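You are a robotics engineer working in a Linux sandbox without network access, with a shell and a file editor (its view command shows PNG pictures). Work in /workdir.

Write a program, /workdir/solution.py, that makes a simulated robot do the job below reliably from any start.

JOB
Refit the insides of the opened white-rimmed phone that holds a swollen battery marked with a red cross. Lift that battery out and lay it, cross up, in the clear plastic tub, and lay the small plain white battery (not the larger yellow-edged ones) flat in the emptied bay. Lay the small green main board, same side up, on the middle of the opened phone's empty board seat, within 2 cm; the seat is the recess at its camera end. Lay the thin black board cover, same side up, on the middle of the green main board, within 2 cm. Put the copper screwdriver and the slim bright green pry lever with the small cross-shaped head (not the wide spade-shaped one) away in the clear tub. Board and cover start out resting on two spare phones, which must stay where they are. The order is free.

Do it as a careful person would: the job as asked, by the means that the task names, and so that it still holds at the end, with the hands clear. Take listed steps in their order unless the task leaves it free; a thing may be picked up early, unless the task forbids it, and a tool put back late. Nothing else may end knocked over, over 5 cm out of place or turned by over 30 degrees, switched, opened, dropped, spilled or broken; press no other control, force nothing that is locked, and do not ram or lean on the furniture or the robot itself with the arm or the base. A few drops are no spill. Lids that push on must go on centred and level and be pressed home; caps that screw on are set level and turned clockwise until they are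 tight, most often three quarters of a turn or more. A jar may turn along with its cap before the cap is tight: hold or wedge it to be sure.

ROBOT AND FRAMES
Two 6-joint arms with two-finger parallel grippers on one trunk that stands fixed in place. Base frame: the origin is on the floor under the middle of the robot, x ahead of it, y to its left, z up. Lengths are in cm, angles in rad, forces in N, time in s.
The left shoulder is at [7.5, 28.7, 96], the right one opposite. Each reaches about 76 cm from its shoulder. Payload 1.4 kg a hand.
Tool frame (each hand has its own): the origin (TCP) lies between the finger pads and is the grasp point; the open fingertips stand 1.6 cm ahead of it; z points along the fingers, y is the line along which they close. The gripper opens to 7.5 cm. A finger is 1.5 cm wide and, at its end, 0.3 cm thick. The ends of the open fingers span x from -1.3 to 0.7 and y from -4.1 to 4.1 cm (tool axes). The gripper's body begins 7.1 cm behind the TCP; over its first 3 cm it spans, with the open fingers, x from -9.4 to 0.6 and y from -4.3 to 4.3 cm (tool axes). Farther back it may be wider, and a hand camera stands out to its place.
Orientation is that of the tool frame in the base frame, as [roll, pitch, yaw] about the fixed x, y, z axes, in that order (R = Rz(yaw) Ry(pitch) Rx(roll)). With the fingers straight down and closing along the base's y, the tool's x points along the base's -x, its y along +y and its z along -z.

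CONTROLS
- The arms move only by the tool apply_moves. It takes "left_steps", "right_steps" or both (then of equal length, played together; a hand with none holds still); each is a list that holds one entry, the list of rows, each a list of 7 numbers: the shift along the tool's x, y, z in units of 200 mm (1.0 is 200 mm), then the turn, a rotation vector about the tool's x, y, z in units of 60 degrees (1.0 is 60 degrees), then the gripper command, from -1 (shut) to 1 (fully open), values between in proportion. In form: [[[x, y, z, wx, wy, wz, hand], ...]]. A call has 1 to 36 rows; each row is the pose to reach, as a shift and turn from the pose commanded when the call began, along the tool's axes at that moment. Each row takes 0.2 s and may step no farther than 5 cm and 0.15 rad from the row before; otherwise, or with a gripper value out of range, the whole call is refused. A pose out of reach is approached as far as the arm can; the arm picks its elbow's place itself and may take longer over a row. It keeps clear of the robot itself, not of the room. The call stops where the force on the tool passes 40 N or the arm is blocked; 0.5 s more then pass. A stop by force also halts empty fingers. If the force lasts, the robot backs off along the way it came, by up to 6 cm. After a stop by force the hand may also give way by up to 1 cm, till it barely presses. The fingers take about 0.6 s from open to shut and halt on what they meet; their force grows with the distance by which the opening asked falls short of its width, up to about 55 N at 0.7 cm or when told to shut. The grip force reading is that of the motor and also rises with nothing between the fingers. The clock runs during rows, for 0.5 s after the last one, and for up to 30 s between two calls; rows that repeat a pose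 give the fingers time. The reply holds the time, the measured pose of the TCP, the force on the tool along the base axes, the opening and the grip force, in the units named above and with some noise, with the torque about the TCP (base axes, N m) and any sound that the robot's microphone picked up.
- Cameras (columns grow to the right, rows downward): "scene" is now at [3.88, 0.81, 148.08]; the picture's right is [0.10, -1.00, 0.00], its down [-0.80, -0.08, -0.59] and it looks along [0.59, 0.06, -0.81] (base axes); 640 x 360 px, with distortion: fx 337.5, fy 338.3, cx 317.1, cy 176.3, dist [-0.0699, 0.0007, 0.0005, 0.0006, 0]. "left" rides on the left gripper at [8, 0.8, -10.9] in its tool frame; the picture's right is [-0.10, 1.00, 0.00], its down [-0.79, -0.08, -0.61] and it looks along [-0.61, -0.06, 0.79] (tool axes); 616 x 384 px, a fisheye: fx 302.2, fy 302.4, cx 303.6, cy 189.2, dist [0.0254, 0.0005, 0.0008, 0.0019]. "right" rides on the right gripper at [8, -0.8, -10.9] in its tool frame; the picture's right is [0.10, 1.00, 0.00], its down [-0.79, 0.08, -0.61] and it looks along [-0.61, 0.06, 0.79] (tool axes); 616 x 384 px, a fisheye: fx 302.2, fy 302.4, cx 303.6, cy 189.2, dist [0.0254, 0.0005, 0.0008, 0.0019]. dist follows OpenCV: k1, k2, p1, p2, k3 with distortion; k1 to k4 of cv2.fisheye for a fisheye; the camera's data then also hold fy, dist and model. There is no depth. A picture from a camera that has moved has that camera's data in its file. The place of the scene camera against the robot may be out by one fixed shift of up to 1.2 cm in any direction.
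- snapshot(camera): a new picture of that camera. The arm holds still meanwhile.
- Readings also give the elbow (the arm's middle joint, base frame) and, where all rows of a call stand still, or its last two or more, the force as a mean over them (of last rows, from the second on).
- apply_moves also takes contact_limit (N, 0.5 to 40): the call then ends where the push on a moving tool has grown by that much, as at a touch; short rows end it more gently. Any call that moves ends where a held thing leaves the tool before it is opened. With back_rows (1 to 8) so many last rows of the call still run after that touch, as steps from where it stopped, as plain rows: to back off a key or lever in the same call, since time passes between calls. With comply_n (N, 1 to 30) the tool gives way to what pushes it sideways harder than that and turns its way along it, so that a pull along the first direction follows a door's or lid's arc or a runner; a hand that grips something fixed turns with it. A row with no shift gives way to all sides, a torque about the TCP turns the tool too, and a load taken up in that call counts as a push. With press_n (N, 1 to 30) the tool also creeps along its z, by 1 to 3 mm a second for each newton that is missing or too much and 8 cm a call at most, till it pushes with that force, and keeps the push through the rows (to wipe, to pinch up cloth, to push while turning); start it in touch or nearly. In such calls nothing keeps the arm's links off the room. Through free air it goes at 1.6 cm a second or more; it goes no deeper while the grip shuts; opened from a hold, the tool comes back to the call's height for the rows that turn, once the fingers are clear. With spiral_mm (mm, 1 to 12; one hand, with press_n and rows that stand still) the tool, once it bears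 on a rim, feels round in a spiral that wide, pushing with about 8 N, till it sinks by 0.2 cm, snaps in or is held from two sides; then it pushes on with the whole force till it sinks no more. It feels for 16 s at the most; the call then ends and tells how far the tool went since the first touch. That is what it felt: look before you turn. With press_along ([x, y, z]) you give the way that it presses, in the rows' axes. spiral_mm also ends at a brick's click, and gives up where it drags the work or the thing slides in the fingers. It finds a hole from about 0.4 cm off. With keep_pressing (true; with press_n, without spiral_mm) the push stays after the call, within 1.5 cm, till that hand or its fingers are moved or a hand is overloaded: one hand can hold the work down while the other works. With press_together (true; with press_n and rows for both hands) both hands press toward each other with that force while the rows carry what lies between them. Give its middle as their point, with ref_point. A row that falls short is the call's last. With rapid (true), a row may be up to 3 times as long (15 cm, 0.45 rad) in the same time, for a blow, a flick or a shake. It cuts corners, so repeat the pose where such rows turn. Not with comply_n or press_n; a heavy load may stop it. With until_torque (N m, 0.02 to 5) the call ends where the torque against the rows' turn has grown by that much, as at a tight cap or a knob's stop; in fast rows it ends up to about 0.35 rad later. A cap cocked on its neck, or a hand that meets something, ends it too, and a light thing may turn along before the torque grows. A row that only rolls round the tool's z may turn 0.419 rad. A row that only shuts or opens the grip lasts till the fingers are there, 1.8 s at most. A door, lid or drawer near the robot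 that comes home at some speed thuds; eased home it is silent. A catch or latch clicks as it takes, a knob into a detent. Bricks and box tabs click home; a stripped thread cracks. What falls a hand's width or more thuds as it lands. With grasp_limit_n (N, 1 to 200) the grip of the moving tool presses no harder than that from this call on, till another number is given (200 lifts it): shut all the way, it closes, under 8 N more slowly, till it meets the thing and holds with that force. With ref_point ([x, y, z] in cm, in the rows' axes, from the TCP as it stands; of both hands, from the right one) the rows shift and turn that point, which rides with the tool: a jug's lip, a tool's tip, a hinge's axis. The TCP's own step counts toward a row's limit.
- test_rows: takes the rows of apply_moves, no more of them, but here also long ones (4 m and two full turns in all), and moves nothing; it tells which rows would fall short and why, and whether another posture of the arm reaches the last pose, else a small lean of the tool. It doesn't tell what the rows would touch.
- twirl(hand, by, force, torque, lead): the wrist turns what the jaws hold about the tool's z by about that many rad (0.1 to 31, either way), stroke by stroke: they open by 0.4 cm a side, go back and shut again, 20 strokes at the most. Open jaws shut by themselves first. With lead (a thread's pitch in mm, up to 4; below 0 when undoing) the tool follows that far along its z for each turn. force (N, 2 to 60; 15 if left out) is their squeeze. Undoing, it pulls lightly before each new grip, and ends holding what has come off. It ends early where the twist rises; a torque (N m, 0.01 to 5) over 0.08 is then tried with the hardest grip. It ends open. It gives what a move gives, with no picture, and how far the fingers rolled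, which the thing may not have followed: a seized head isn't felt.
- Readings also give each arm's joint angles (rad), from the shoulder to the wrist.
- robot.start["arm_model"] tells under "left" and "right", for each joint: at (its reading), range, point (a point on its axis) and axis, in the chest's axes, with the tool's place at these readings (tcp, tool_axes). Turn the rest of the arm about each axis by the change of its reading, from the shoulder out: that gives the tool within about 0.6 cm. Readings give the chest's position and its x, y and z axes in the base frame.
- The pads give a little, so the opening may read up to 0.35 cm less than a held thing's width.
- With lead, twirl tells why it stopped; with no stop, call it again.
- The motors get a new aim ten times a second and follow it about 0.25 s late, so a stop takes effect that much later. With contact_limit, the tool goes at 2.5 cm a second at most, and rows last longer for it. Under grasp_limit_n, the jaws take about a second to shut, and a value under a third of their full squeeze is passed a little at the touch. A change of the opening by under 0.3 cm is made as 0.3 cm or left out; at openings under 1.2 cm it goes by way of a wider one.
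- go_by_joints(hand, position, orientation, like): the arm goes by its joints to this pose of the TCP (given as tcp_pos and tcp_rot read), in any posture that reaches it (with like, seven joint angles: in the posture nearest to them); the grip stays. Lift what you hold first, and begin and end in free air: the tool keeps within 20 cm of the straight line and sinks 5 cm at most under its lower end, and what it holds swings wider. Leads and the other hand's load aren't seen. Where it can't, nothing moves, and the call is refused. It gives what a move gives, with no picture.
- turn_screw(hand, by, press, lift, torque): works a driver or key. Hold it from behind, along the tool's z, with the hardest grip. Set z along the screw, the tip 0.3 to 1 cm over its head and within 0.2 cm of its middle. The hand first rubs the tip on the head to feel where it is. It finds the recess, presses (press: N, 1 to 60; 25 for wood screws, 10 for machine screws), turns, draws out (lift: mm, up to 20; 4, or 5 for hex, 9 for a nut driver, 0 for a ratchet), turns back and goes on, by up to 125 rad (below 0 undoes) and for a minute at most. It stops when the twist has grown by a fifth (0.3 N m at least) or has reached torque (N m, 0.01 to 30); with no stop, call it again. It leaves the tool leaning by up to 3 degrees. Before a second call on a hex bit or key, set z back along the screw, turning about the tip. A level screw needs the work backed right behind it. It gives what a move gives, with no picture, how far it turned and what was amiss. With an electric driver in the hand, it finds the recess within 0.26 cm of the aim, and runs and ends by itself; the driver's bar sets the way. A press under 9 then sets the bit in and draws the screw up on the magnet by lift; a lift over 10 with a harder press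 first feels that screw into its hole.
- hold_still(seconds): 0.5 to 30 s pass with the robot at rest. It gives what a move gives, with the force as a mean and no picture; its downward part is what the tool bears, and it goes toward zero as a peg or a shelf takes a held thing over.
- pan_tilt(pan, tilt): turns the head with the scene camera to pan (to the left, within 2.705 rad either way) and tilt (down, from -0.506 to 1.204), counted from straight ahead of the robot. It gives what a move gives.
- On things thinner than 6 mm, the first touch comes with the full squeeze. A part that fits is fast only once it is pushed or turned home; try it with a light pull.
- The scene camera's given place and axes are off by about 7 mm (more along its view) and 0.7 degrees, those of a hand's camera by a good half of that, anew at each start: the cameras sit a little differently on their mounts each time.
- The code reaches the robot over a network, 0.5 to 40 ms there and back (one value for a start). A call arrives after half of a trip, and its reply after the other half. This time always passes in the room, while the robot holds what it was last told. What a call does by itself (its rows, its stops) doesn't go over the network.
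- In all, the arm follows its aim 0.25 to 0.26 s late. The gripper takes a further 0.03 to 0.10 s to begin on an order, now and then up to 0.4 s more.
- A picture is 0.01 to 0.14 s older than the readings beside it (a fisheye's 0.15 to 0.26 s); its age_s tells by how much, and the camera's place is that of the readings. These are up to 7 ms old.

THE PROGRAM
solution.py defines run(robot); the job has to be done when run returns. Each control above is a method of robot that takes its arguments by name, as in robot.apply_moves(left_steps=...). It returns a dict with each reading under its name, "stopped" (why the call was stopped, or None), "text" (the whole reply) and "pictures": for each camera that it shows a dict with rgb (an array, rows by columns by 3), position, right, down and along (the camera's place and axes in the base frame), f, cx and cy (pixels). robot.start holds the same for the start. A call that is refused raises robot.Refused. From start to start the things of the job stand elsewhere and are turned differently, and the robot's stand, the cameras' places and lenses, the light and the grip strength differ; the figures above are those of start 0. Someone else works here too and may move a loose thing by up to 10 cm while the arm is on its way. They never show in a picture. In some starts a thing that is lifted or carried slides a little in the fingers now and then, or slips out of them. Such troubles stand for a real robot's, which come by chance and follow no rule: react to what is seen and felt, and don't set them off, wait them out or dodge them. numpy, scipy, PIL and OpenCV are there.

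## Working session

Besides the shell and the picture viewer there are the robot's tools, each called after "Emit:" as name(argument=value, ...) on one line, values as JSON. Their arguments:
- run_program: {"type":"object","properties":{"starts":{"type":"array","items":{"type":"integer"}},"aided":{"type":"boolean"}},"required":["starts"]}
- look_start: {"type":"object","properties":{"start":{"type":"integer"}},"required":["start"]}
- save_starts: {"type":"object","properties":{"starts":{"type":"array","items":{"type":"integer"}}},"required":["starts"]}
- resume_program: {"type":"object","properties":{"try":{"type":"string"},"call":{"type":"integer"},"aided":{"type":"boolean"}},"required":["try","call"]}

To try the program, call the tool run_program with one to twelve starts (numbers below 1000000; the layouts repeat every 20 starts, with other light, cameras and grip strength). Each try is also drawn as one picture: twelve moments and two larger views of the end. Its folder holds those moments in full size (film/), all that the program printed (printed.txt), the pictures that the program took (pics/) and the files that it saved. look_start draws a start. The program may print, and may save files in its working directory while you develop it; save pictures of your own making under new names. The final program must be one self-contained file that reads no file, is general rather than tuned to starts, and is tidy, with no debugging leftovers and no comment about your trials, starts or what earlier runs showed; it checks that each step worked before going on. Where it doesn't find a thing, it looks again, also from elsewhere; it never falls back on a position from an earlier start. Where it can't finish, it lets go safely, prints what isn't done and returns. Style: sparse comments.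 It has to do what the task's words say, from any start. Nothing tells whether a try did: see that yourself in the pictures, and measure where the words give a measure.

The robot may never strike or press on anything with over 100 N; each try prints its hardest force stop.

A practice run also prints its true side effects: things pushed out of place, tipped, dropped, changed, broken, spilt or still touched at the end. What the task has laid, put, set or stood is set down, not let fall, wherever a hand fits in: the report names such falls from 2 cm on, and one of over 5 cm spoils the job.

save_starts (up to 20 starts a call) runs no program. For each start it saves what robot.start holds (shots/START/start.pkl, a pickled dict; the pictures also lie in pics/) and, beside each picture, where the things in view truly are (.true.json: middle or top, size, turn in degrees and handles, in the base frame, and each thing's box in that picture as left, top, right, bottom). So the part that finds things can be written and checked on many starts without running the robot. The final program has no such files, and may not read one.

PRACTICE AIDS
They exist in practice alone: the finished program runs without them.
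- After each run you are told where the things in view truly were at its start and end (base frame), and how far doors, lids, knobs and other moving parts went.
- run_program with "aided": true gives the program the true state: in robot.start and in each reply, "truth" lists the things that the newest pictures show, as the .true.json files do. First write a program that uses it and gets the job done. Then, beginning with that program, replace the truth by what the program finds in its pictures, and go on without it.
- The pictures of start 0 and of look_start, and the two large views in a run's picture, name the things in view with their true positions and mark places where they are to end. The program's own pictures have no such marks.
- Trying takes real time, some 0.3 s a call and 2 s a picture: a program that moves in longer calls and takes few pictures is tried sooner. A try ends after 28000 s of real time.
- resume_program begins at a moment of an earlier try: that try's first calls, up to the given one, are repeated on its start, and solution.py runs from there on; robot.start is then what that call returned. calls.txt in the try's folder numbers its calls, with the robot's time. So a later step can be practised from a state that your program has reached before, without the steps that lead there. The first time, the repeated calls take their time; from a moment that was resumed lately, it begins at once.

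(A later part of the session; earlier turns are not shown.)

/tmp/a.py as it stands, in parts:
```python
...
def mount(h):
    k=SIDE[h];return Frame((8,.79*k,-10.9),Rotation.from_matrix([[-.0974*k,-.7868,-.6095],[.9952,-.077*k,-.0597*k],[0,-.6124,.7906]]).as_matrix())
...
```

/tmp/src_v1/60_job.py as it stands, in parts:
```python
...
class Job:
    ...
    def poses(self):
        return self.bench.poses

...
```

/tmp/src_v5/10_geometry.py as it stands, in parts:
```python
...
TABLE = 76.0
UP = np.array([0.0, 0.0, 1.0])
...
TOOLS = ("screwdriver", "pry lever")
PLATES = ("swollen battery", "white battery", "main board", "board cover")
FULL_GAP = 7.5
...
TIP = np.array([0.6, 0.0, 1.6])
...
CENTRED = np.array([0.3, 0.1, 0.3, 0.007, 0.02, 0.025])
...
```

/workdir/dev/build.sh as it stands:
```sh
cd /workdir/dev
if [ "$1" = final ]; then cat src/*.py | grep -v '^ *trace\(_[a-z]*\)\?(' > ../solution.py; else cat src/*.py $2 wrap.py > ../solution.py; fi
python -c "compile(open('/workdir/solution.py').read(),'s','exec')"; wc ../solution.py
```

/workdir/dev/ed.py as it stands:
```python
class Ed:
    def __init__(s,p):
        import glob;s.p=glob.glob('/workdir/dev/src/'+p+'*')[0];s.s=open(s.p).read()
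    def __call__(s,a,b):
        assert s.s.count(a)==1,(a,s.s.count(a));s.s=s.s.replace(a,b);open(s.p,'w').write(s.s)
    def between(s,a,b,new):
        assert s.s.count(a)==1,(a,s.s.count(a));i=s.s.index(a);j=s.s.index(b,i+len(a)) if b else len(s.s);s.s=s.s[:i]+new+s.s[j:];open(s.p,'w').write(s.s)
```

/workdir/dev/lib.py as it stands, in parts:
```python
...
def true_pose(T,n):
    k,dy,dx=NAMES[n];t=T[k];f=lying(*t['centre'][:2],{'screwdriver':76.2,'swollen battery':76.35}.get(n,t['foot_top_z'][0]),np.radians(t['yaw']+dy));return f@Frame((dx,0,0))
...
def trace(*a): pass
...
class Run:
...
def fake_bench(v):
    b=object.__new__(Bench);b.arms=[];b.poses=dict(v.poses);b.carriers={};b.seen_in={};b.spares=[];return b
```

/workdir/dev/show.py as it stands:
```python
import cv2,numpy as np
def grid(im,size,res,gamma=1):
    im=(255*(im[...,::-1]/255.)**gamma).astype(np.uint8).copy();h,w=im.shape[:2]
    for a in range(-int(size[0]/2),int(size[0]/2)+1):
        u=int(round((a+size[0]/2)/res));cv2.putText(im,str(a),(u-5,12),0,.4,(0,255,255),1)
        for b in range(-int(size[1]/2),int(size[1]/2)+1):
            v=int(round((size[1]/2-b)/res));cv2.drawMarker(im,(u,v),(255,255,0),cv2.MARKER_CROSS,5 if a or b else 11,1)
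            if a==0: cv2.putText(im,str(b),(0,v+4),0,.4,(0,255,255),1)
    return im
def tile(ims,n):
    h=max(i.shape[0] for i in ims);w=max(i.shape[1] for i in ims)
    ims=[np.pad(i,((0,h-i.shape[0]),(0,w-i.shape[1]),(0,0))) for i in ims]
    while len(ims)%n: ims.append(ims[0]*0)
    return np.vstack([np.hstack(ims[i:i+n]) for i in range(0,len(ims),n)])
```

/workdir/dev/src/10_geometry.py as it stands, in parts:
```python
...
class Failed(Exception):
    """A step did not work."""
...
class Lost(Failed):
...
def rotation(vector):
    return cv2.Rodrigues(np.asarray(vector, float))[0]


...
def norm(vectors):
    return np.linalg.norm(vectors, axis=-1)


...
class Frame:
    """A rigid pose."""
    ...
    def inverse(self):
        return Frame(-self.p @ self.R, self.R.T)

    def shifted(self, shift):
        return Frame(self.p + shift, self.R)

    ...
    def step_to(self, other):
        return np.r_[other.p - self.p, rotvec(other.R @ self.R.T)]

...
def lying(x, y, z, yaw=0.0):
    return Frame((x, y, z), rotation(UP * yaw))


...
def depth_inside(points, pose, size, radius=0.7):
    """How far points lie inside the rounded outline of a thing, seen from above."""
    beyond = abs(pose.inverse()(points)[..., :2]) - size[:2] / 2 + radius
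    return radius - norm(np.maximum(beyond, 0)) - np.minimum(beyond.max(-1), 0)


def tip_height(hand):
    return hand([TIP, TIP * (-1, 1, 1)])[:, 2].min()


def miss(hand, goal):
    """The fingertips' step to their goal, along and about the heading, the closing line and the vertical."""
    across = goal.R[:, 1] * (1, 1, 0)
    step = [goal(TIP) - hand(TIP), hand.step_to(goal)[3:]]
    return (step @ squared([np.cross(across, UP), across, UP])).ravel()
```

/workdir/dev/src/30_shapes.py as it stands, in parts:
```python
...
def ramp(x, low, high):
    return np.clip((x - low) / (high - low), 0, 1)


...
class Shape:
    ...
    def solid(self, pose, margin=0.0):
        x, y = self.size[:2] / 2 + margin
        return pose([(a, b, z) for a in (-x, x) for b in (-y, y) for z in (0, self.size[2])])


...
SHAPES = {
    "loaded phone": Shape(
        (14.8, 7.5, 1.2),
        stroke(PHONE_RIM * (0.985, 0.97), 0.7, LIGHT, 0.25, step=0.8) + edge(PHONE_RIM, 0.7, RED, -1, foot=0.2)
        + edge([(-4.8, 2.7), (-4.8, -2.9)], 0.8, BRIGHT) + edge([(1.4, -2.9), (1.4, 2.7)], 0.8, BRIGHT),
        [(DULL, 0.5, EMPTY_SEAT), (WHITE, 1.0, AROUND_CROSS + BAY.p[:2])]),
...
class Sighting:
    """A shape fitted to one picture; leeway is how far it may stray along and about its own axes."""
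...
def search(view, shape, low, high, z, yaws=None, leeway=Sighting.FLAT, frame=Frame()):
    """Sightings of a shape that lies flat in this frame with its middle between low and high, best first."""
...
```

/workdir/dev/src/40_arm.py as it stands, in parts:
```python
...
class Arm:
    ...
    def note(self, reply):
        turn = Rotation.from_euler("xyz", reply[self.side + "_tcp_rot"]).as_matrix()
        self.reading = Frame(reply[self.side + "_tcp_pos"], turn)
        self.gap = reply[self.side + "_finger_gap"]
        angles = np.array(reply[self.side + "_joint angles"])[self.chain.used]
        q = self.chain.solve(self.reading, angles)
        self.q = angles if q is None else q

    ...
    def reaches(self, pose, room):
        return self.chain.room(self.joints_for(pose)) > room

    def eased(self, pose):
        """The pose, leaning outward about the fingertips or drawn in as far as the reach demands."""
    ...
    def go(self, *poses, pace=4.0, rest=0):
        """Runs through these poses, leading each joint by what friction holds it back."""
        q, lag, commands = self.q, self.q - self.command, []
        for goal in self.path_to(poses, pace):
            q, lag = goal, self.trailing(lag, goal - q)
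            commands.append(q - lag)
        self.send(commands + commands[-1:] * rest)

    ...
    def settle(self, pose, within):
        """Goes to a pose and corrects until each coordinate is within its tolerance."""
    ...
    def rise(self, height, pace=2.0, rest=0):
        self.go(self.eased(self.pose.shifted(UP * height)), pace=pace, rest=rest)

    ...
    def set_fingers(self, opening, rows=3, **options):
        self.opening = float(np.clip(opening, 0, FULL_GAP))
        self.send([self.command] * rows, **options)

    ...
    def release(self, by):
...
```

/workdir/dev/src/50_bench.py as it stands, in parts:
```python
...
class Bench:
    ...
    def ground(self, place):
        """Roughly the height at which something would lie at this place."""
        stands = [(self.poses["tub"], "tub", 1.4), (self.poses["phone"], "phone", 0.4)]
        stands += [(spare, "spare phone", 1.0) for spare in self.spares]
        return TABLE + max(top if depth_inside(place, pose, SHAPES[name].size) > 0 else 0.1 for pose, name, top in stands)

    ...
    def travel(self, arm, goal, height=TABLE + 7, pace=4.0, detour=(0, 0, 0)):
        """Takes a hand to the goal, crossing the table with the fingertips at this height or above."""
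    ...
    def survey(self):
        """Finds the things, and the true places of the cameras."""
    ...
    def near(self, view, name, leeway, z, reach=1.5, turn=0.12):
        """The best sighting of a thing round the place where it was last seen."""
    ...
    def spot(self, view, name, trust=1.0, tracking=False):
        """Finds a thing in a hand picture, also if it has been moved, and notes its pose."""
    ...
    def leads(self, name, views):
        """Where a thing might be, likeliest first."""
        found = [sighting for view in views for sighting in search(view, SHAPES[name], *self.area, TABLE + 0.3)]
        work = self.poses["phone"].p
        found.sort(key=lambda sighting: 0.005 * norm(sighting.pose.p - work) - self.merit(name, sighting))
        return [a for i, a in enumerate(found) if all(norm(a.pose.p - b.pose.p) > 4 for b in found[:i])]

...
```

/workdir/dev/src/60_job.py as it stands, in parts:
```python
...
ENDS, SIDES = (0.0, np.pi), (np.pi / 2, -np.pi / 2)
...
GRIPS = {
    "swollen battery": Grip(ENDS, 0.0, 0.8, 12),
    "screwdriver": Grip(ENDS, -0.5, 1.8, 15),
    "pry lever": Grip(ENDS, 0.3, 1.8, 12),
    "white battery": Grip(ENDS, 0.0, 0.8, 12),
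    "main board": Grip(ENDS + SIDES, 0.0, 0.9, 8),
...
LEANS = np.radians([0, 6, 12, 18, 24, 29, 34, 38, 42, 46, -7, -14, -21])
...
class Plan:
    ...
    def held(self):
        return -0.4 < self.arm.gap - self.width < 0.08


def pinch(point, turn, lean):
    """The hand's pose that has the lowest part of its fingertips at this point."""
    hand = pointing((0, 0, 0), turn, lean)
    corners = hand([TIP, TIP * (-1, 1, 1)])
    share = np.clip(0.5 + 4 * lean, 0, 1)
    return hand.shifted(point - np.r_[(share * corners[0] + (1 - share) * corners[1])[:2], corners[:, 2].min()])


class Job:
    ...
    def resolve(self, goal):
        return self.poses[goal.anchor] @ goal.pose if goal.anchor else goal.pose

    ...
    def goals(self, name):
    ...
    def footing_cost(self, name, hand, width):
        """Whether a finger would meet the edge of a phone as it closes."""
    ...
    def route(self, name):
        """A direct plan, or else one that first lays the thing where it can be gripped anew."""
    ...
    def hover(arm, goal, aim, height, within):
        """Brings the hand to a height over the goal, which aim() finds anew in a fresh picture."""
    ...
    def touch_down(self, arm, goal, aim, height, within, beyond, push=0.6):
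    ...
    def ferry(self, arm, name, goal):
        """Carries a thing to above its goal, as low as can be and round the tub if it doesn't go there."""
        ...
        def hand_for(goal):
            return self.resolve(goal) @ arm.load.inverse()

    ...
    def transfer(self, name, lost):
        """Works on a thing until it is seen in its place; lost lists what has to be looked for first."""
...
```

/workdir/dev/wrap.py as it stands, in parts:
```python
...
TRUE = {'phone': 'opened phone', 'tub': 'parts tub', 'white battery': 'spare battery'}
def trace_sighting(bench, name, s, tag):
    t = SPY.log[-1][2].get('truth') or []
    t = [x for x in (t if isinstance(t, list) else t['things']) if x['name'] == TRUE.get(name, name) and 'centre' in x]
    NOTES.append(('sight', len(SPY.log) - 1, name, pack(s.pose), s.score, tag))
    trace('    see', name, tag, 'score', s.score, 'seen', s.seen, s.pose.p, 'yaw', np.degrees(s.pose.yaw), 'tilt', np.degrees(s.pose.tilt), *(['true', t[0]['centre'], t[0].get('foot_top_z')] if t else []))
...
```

View /tmp/a.png

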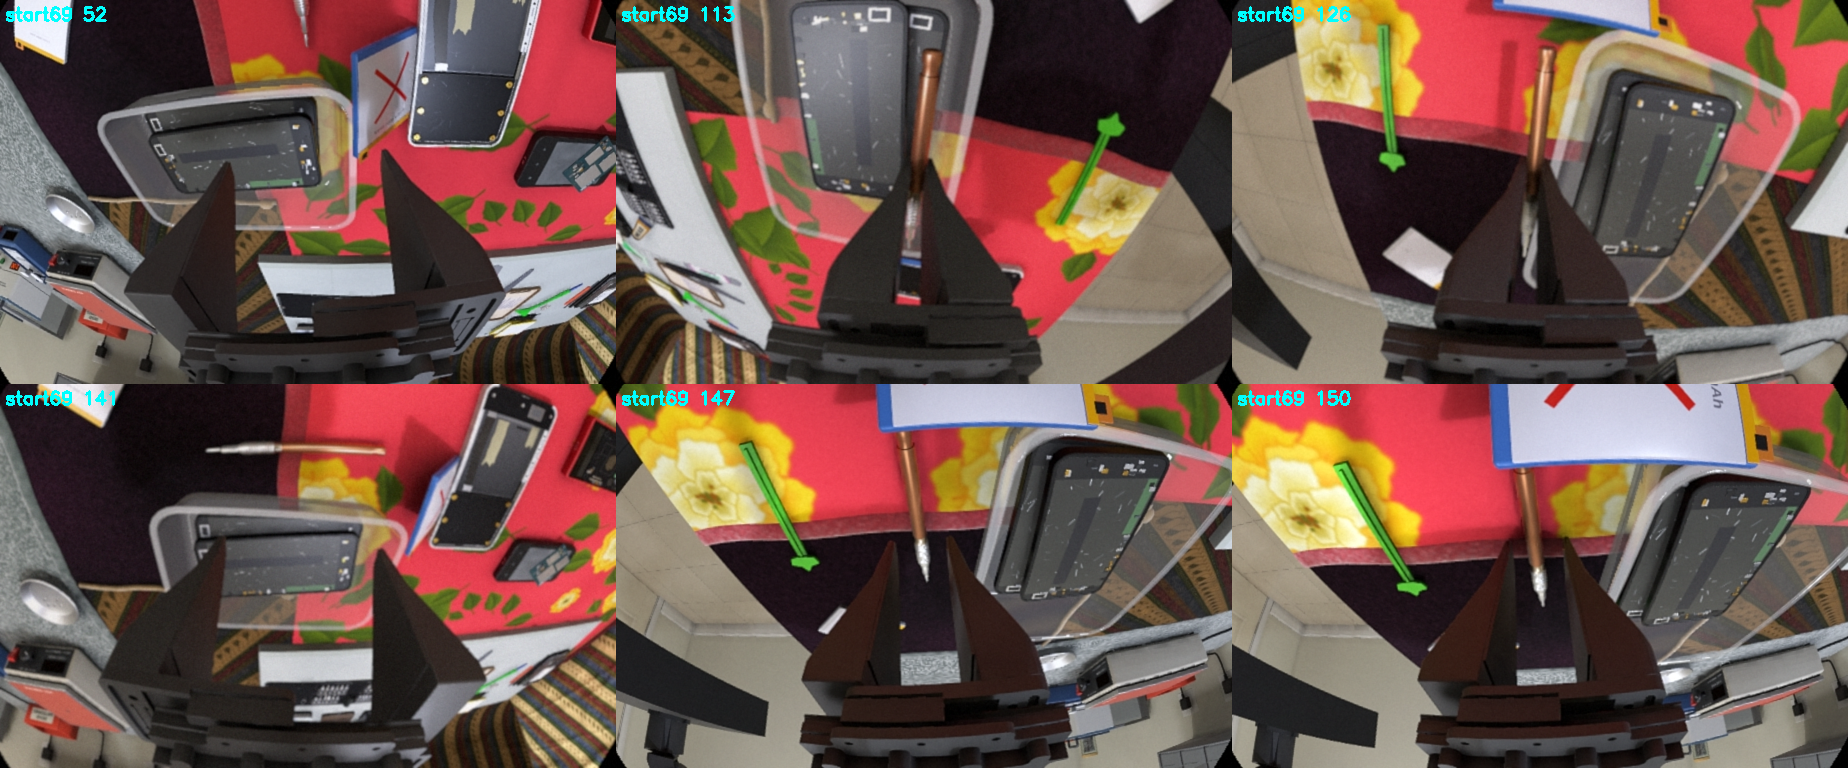

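```bash
cd /workdir/dev; cp -r src /tmp/src_v6; cat > /tmp/e.py <<'EOF'
from ed import Ed
e=Ed('50')
e('''        self.cloth = self.area = None
''','''        self.cloth = self.area = None
        self.dropped = set()
''')
e('''        return TABLE + max(top if depth_inside(place, pose, SHAPES[name].size) > 0 else 0.1 for pose, name, top in stands)
''','''        tops = [top for pose, name, top in stands if depth_inside(place, pose, SHAPES[name].size) > 0]
        return TABLE + max(tops, default=0.1)

    def over(self, name, points):
        return depth_inside(points, self.poses[name], SHAPES[name].size)

    def on_rim(self, name, pose):
        """Whether a thing has fallen so that it rests on the tub's rim."""
        rim = (pose.inverse() @ self.poses["tub"])(SHAPES["tub"].points)
        return name in self.dropped and (abs(rim) < SHAPES[name].size * (0.5, 0.5, 0) + (0.3, 0.5, 0.8)).all(1).any()
''')
e('''self.near(view, "phone", Sighting.LEVEL, TABLE), view''','''self.near(view, "phone", Sighting.LEVEL), view''')
e.between('''    def near(self''','''    def note(self''','''    def near(self, view, name, leeway, start=None, reach=1.5, turn=0.12):
        """The best sighting of a thing at its last pose or round a start, in the plane of that start."""
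        shape, pose, merit = SHAPES[name], self.poses[name], partial(self.merit, name)
        reach, turn = np.full(2, reach), min(turn, shape.period / 2)
        found = search(view, shape, -reach, reach, 0, (-turn, turn), leeway, start or pose)
        best = max(*found, Sighting(view, shape, pose, leeway), key=merit)
        best = max(best, Sighting(view, shape, best.pose, leeway), key=merit)
        if name in PLATES and leeway == Sighting.LEVEL:
            tilted = Sighting(view, shape, Sighting(view, shape, best.pose, Sighting.LOOSE).pose, Sighting.LOOSE)
            if tilted.pose.tilt > 0.04 and merit(tilted) > max(1.2 * merit(best), self.SURE[name]):
                return tilted
        return best

    def perched(self, view, name):
        """The best sighting of a thing that lies on the tub's rim or leans against it."""
        shape, tub, found = SHAPES[name], SHAPES["tub"].size, []
        leeway, reach = Sighting.LOOSE if name in PLATES else Sighting.FLAT, shape.size.max() / 2 + 0.5
        for side, tilt in product(range(4), np.linspace(-1.2, 1.2, 17) * (1 if name in PLATES else 0.6)):
            out, half = tub[side % 2] / 2 - 0.2, tub[1 - side % 2] / 2
            rim = self.poses["tub"] @ lying(0, 0, 0, side * np.pi / 2) @ Frame((out, 0, tub[2]), rotation((0, tilt, 0)))
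            if rim.inverse()(view.pose.p)[2] > 3:
                found += search(view, shape, (-reach, -half), (reach, half), 0, None, leeway, rim)
        return max(found, key=lambda sighting: self.merit(name, sighting) * (sighting.seen > 0.75))

    def merit(self, name, sighting):
        """The score, less if the thing would float or pass through the tub's wall."""
        pose = sighting.pose
        if any(arm.load for arm in self.arms) or name not in PLATES + TOOLS:
            return sighting.score
        corners = SHAPES[name].solid(pose)
        if self.on_rim(name, pose):
            foot = corners[corners[:, 2].argmin()]
            return sighting.score * max(ramp(abs(foot[2] - self.ground(foot)), 2.9, 0.4), 0.9 * (pose.tilt < 0.1))
        inside = self.over("tub", corners) - 0.5
        through = min(inside.max(), -inside.min()) if name in self.dropped else 0
        floating = abs(pose.p[2] - self.ground(pose.p)) - 3 * pose.tilt if name in PLATES else 0
        return sighting.score * ramp(floating, 2.9, 0.4) * (1 - 0.3 * ramp(through, 0.2, 1.0))

''')
e.between('''    def spot(self''','''    def leads(self''','''    def spot(self, view, name, trust=1.0, tracking=False):
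        """Finds a thing in a hand picture, also if it has been moved, and notes its pose."""
        leeway, sure, last = Sighting.LEVEL if name in PLATES else Sighting.FLAT, self.SURE[name], self.poses[name]
        flat = lying(*last.p[:2], self.ground(last.p) if name in PLATES + TOOLS else TABLE, last.yaw)
        if self.on_rim(name, last):
            found = self.near(view, name, Sighting.LOOSE if name in PLATES else leeway)
        else:
            self.poses[name] = Frame(last.p, flat.R) if name in PLATES else flat
            found = self.near(view, name, leeway, flat)
        trace_sighting(self, name, found, "near")
        wider = [partial(self.near, view, name, leeway, flat, 11, np.pi)]
        if name in self.dropped and self.over("tub", last.p) > -7:
            wider.append(partial(self.perched, view, name))
        for look in wider:
            score = self.merit(name, found)
            if score < (0.6 if tracking else 1.3) * sure:
                moved = look()
                trace_sighting(self, name, moved, "wide" if look is wider[0] else "rim")
                whole = moved.seen > 0.75 or name not in PLATES + TOOLS
                if whole and self.merit(name, moved) > max(sure, 1.1 * score):
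                    found = moved
        if self.merit(name, found) < trust * sure:
            raise Lost(name)
        self.note(name, found.pose)
        self.seen_in[name] = view
        return found.pose

''')
e=Ed('60')
e('''        self.poses, self.finished = self.bench.poses, self.bench.carriers
''','''        self.poses, self.finished, self.over = self.bench.poses, self.bench.carriers, self.bench.over
''')
e('''    def over(self, name, points):
        return depth_inside(points, self.poses[name], SHAPES[name].size)

''','')
e('''        return self.over("tub", SHAPES[name].solid(pose)).min() > 0.1 and pose.tilt < 0.2
''','''        inside = self.over("tub", SHAPES[name].solid(pose)).min() > 0.1
        return inside and pose.tilt < 0.25 * within and not self.bench.on_rim(name, pose)
''')
e.between('''    def workable(self''','''    def free_places''','''    def overlap(self, arm, hand, gap):
        """How far the tub's rim would reach into the gripper."""
        rim = (hand.inverse() @ self.poses["tub"])(SHAPES["tub"].points)
        x, y, back = rim[:, 0], rim[:, 1], TIP[2] - rim[:, 2]
        fingers = np.min([back, TIP[0] - x, x + 0.7 + 0.9 * back, gap / 2 + 0.1 + 0.3 * back - abs(y)], axis=0)
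        return max(fingers.max(), 3.5 - norm(rim - arm.mount.p).min())

    def workable(self, arm, hand, gap, room=0.13):
        return self.overlap(arm, hand, gap) < -0.5 and arm.reaches(hand, room)

    def grasps(self, name, pose):
        """The ways to pinch a thing, as cost, hand and width; there are more of them close to the tub's wall."""
        grip, size = GRIPS[name], SHAPES[name].size
        turns, shifts, rolls = grip.turns, (0, -1, 1) if name == "main board" else (0,), (0,)
        if self.over("tub", SHAPES[name].solid(pose)).max() > -3 and name in self.bench.dropped:
            if name in TOOLS:
                shifts, rolls = (0, -2, 2), (0, -0.25, 0.25, -0.45, 0.45)
            else:
                shifts, turns = (0, -1, 1), ENDS + SIDES
        for turn, lean, shift, roll in product(turns, LEANS, shifts, rolls):
            width = {"pry lever": 0.7}.get(name, size[int(turn in ENDS)])
            point = (grip.along + shift * np.cos(turn), shift * np.sin(turn), 0)
            grasp = Frame(R=rotation((roll, 0, 0))) @ pinch(point, turn, lean)
            hand = pose @ grasp
            slant, bank = -np.arcsin(hand.R[2, :2])
            if LEANS.min() - 0.1 < slant < LEANS.max() + 0.1 and abs(bank) < 0.6:
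                cost = sum((4 if angle > 0 else 10) * angle ** 2 for angle in (lean, slant)) + 12 * bank ** 2
                cost += 0.3 * abs(shift) + 2 * (turn not in grip.turns) + self.footing_cost(name, hand, width)
                yield cost + self.misses[name, width], grasp, width

    def plan(self, name, pose, goals, limit=np.inf):
        """The cheapest way to take a thing from this pose to one of the goals, or None."""
        options = []
        for (cost, grasp, width), arm in product(self.grasps(name, pose), self.bench.arms):
            # A slight overlap only edges the tub aside.
            overlap = self.overlap(arm, pose @ grasp, width + GRIPS[name].spare)
            if overlap < 0.8:
                cost += 6 * ramp(overlap, -0.5, 0.8) + 0.01 * norm(pose.p - arm.chain.points[0]) + 0.1 * arm.parked
                options += [Plan(cost + goal.cost, arm, grasp, width, pose, goal) for goal in goals]
        can_pick = {}
        for plan in sorted(options, key=lambda plan: plan.cost):
            if plan.cost > limit:
                break
            if (plan.arm, plan.grasp) not in can_pick:
                can_pick[plan.arm, plan.grasp] = plan.arm.reaches(pose @ plan.grasp, 0.13)
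            if can_pick[plan.arm, plan.grasp]:
                if self.workable(plan.arm, self.resolve(plan.goal) @ plan.grasp, plan.width):
                    return plan
        return None

''')
e.between('''    def pick(self''','''    def look_loaded''','''    def approach(self, name):
        """Brings a hand over a thing and gives a plan that fits what it sees from there."""
        bench, plan = self.bench, self.route(name)
        for _ in range(4):
            arm, expected, gap = plan.arm, self.poses[name] @ plan.grasp, plan.width + GRIPS[name].spare
            overlap = max(self.overlap(arm, expected, gap), -0.7)
            arm.opening = FULL_GAP
            bench.travel(arm, expected.shifted(5 * way_out(expected) + 4 * abs(expected.R[2, 1]) * UP))
            view = bench.look(arm)
            if name in bench.dropped and self.over("tub", expected.p) > -7:
                bench.spot(view, "tub", trust=0.5, tracking=True)
            hand = bench.spot(view, name, trust=0.75 if name in bench.seen_in else 1) @ plan.grasp
            step = expected.step_to(hand)
            if norm(step[:3]) < 2 and norm(step[3:]) < 0.15:
                if self.overlap(arm, hand, gap) < overlap + 0.3 and arm.reaches(hand, 0.06):
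                    return plan
            plan = self.route(name)
        raise Failed(f"the {name} does not stay in sight")

    def pick(self, name):
        """Lifts a thing and gives the plan for it."""
        bench, grip, plan = self.bench, GRIPS[name], self.approach(name)
        arm, pose = plan.arm, self.poses[name]

        def aim():
            found = bench.spot(bench.look(arm), name, trust=0.5, tracking=True)
            if norm(found.p - pose.p) > 2:
                raise Failed(f"the {name} has moved")
            return found @ plan.grasp

        # Little of a battery stands out of the bay, so the fingertips have to bear firmly on the ledges.
        in_bay, on_rim = "battery" in name and self.over("phone", pose.p) > 2.5, bench.on_rim(name, pose)
        goal, height, within = pose @ plan.grasp, SHAPES[name].size[2] + 0.8, ASTRIDE if name in TOOLS else CENTRED
        arm.set_fingers(plan.width + grip.spare)
        if on_rim:
            arm.go(self.hover(arm, goal, aim, height, within).shifted(-0.6 * UP), pace=0.35, rest=2)
        else:
            goal = self.touch_down(arm, goal, aim, height, within, 0.5, 0.6 + 0.9 * in_bay)
            if miss(arm.pose, goal)[2] > 0.6:
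                arm.settle(goal.shifted(-0.25 * UP), np.minimum(within, 0.15))
        arm.grip(grip.force)
        trace("   gripped", arm.gap)
        for _ in range(3):
            # Too wide a gap means that a finger has met a rim.
            if arm.gap > plan.width and not plan.held:
                arm.release(0.4)
                arm.rise(0.2, pace=0.2, rest=2)
                arm.grip(grip.force)
                trace("   gripped again", arm.gap, arm.pose(TIP))
        if not plan.held:
            self.misses[name, plan.width] += 1
            raise Failed(f"the fingers missed the {name}")
        # What the fingertips stand on tells the thing's height better than a picture does.
        pose = self.poses[name]
        felt = tip_height(arm.pose) - 0.2 * in_bay - pose.p[2]
        if not on_rim and (abs(felt) < 0.35 or name in TOOLS):
            pose = pose.shifted(UP * felt)
        arm.load = arm.pose.inverse() @ pose
        arm.rise(0.6, pace=0.15)
        arm.go(arm.eased(arm.pose.shifted(4 * way_out(arm.pose) - 2.8 * UP)), pace=1.0)
        trace("   lifted", arm.gap, felt)
        return plan

''')
e('''        leeway = (1, 1, 0.15, 0.08 if name in PLATES else 1e-3, 0.08, 0.1)
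        slid = self.bench.near(view, name, leeway, self.poses[name].p[2], 1.0)
''','''        tilt = 0.08 if name in PLATES else 1e-3
        slid = self.bench.near(view, name, (1, 1, 0.15, tilt, tilt, 0.1), reach=1.0)
''')
e.between('''        choices = [plan.goal]''','''        if self.over("phone", goal(TIP))''','''        others = sorted(self.goals(name) if anchor else [], key=lambda other: other.cost)
        for _ in range(4):
            self.ferry(arm, name, goal)
            aim(tracking=False)
            if not self.workable(arm, hand_for(plan.goal), plan.width, 0.05):
                plan.goal = next((g for g in others if self.workable(arm, hand_for(g), plan.width)), plan.goal)
            goal = arm.eased(hand_for(plan.goal))
            if norm(miss(arm.pose, goal) * (1, 1, 0, 0, 0, 5)) < 1.2:
                break
''')
e('''                self.poses[name] = lying(*held.p[:2], TABLE + 0.5, held.yaw)
''','''                self.poses[name] = lying(*held.p[:2], TABLE + 0.5, held.yaw)
                self.bench.dropped.add(name)
''')
e('''class Job:
''','''def way_out(hand):
    """Upward, in the plane between the fingers."""
    return UP - hand.R[2, 1] * hand.R[:, 1]


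class Job:
''')
e=Ed('10')
e('''ROUGH = ''','''ASTRIDE = np.array([0.7, 0.25, 0.4, 0.02, 0.03, 0.04])
ROUGH = ''')
EOF
PYTHONPATH=. python /tmp/e.py; sed -i 's/b.spares=\[\];return b/b.spares=[];b.dropped=set(PLATES+TOOLS);return b/' lib.py
cat > exp6.py <<'EOF'


def _true(n):
    for _, _, r in SPY.log[::-1]:
        t = r.get('truth') or []
        for x in (t if isinstance(t, list) else t['things']):
            if x['name'] == TRUE.get(n, n) and 'centre' in x: return x
def _exp(self):
    b = self.bench; b.survey()
    rng = np.random.default_rng(int(abs(self.robot.start['left_tcp_pos'][0]) * 100))
    def staged(arm, name, goal):
        del self.ferry
        send = arm.send; want = rng.uniform(-2.5, 2.0)
        def cut(commands, **kw):
            del arm.send
            d = [self.over('tub', (arm.true_pose(q) @ arm.load).p) for q in commands]
            n = next((i for i, x in enumerate(d) if x > want), len(d) - 1)
            t = (want - d[n - 1]) / (d[n] - d[n - 1]) if n and d[n] > want else 1
            send(commands[:n] + [commands[n - 1] + t * (commands[n] - commands[n - 1])])
            arm.set_fingers(arm.gap + 0.8); arm.load = None; arm.rise(1.5); arm.set_fingers(0)
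            raise Failed('staged drop at %.1f' % want)
        arm.send = cut; self.ferry(arm, name, goal)
    def rel(name):
        t, u = _true(name), _true('tub'); f = lying(*u['centre'][:2], 76, np.radians(u['yaw']))
        return f.inverse()(t['centre']), np.array(t['foot_top_z']) - 76
    find = b.find
    def told(name):
        try: return find(name)
        finally: trace('FOUND', name, (self.poses['tub'].inverse() @ self.poses[name]).p, np.degrees(self.poses[name].tilt), b.on_rim(name, self.poses[name]), 'true', *rel(name))
    b.find = told
    for name in ('swollen battery', 'screwdriver', 'pry lever'):
        self.ferry = staged; trace('=====', name)
        self.transfer(name, []); self.__dict__.pop('ferry', None)
        trace('END', name, name in self.finished, *rel(name))
Job.run = _exp
EOF
sh build.sh dev exp6.py; cat > /tmp/t.py <<'EOF'
from lib import *
for a,i in (('018_start66',40),('018_start69',52)):
    R=Run(a);v=R.view(i);b=fake_bench(v);t=time.time();p=b.spot(v,'swollen battery');print(a,p.p,np.degrees(p.tilt),b.on_rim('swollen battery',p),time.time()-t)
    p=b.spot(v,'swollen battery',tracking=True);print(a,p.p,np.degrees(p.tilt))
EOF
PYTHONPATH=. python /tmp/t.py
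```

```text
 1728 10327 84137 ../solution.pyTraceback (most recent call last):
  File "/tmp/t.py", line 1, in <module>
    from lib import *
  File "/workdir/dev/lib.py", line 4, in <module>
    for _f in sorted(glob.glob('/workdir/dev/src/*.py')): exec(compile(open(_f).read(),_f,'exec'))
                                                          ~~~~^^^^^^^^^^^^^^^^^^^^^^^^^^^^^^^^^^^^
  File "/workdir/dev/src/10_geometry.py", line 12, in <module>
    import cv2
ModuleNotFoundError: No module named 'cv2'
```

```bash
cd /workdir/dev; cp /tmp/t.py t.py; python t.py
```

```text
018_start66 [52.92 -7.33 79.86] 1.4541237919643937 True 9.268179178237915
018_start66 [52.92 -7.33 79.87] 1.6124568325497939
018_start69 [50.22  5.12 77.98] 47.579018929937874 True 9.496455669403076
018_start69 [50.14  5.09 78.13] 48.58082840982367
```

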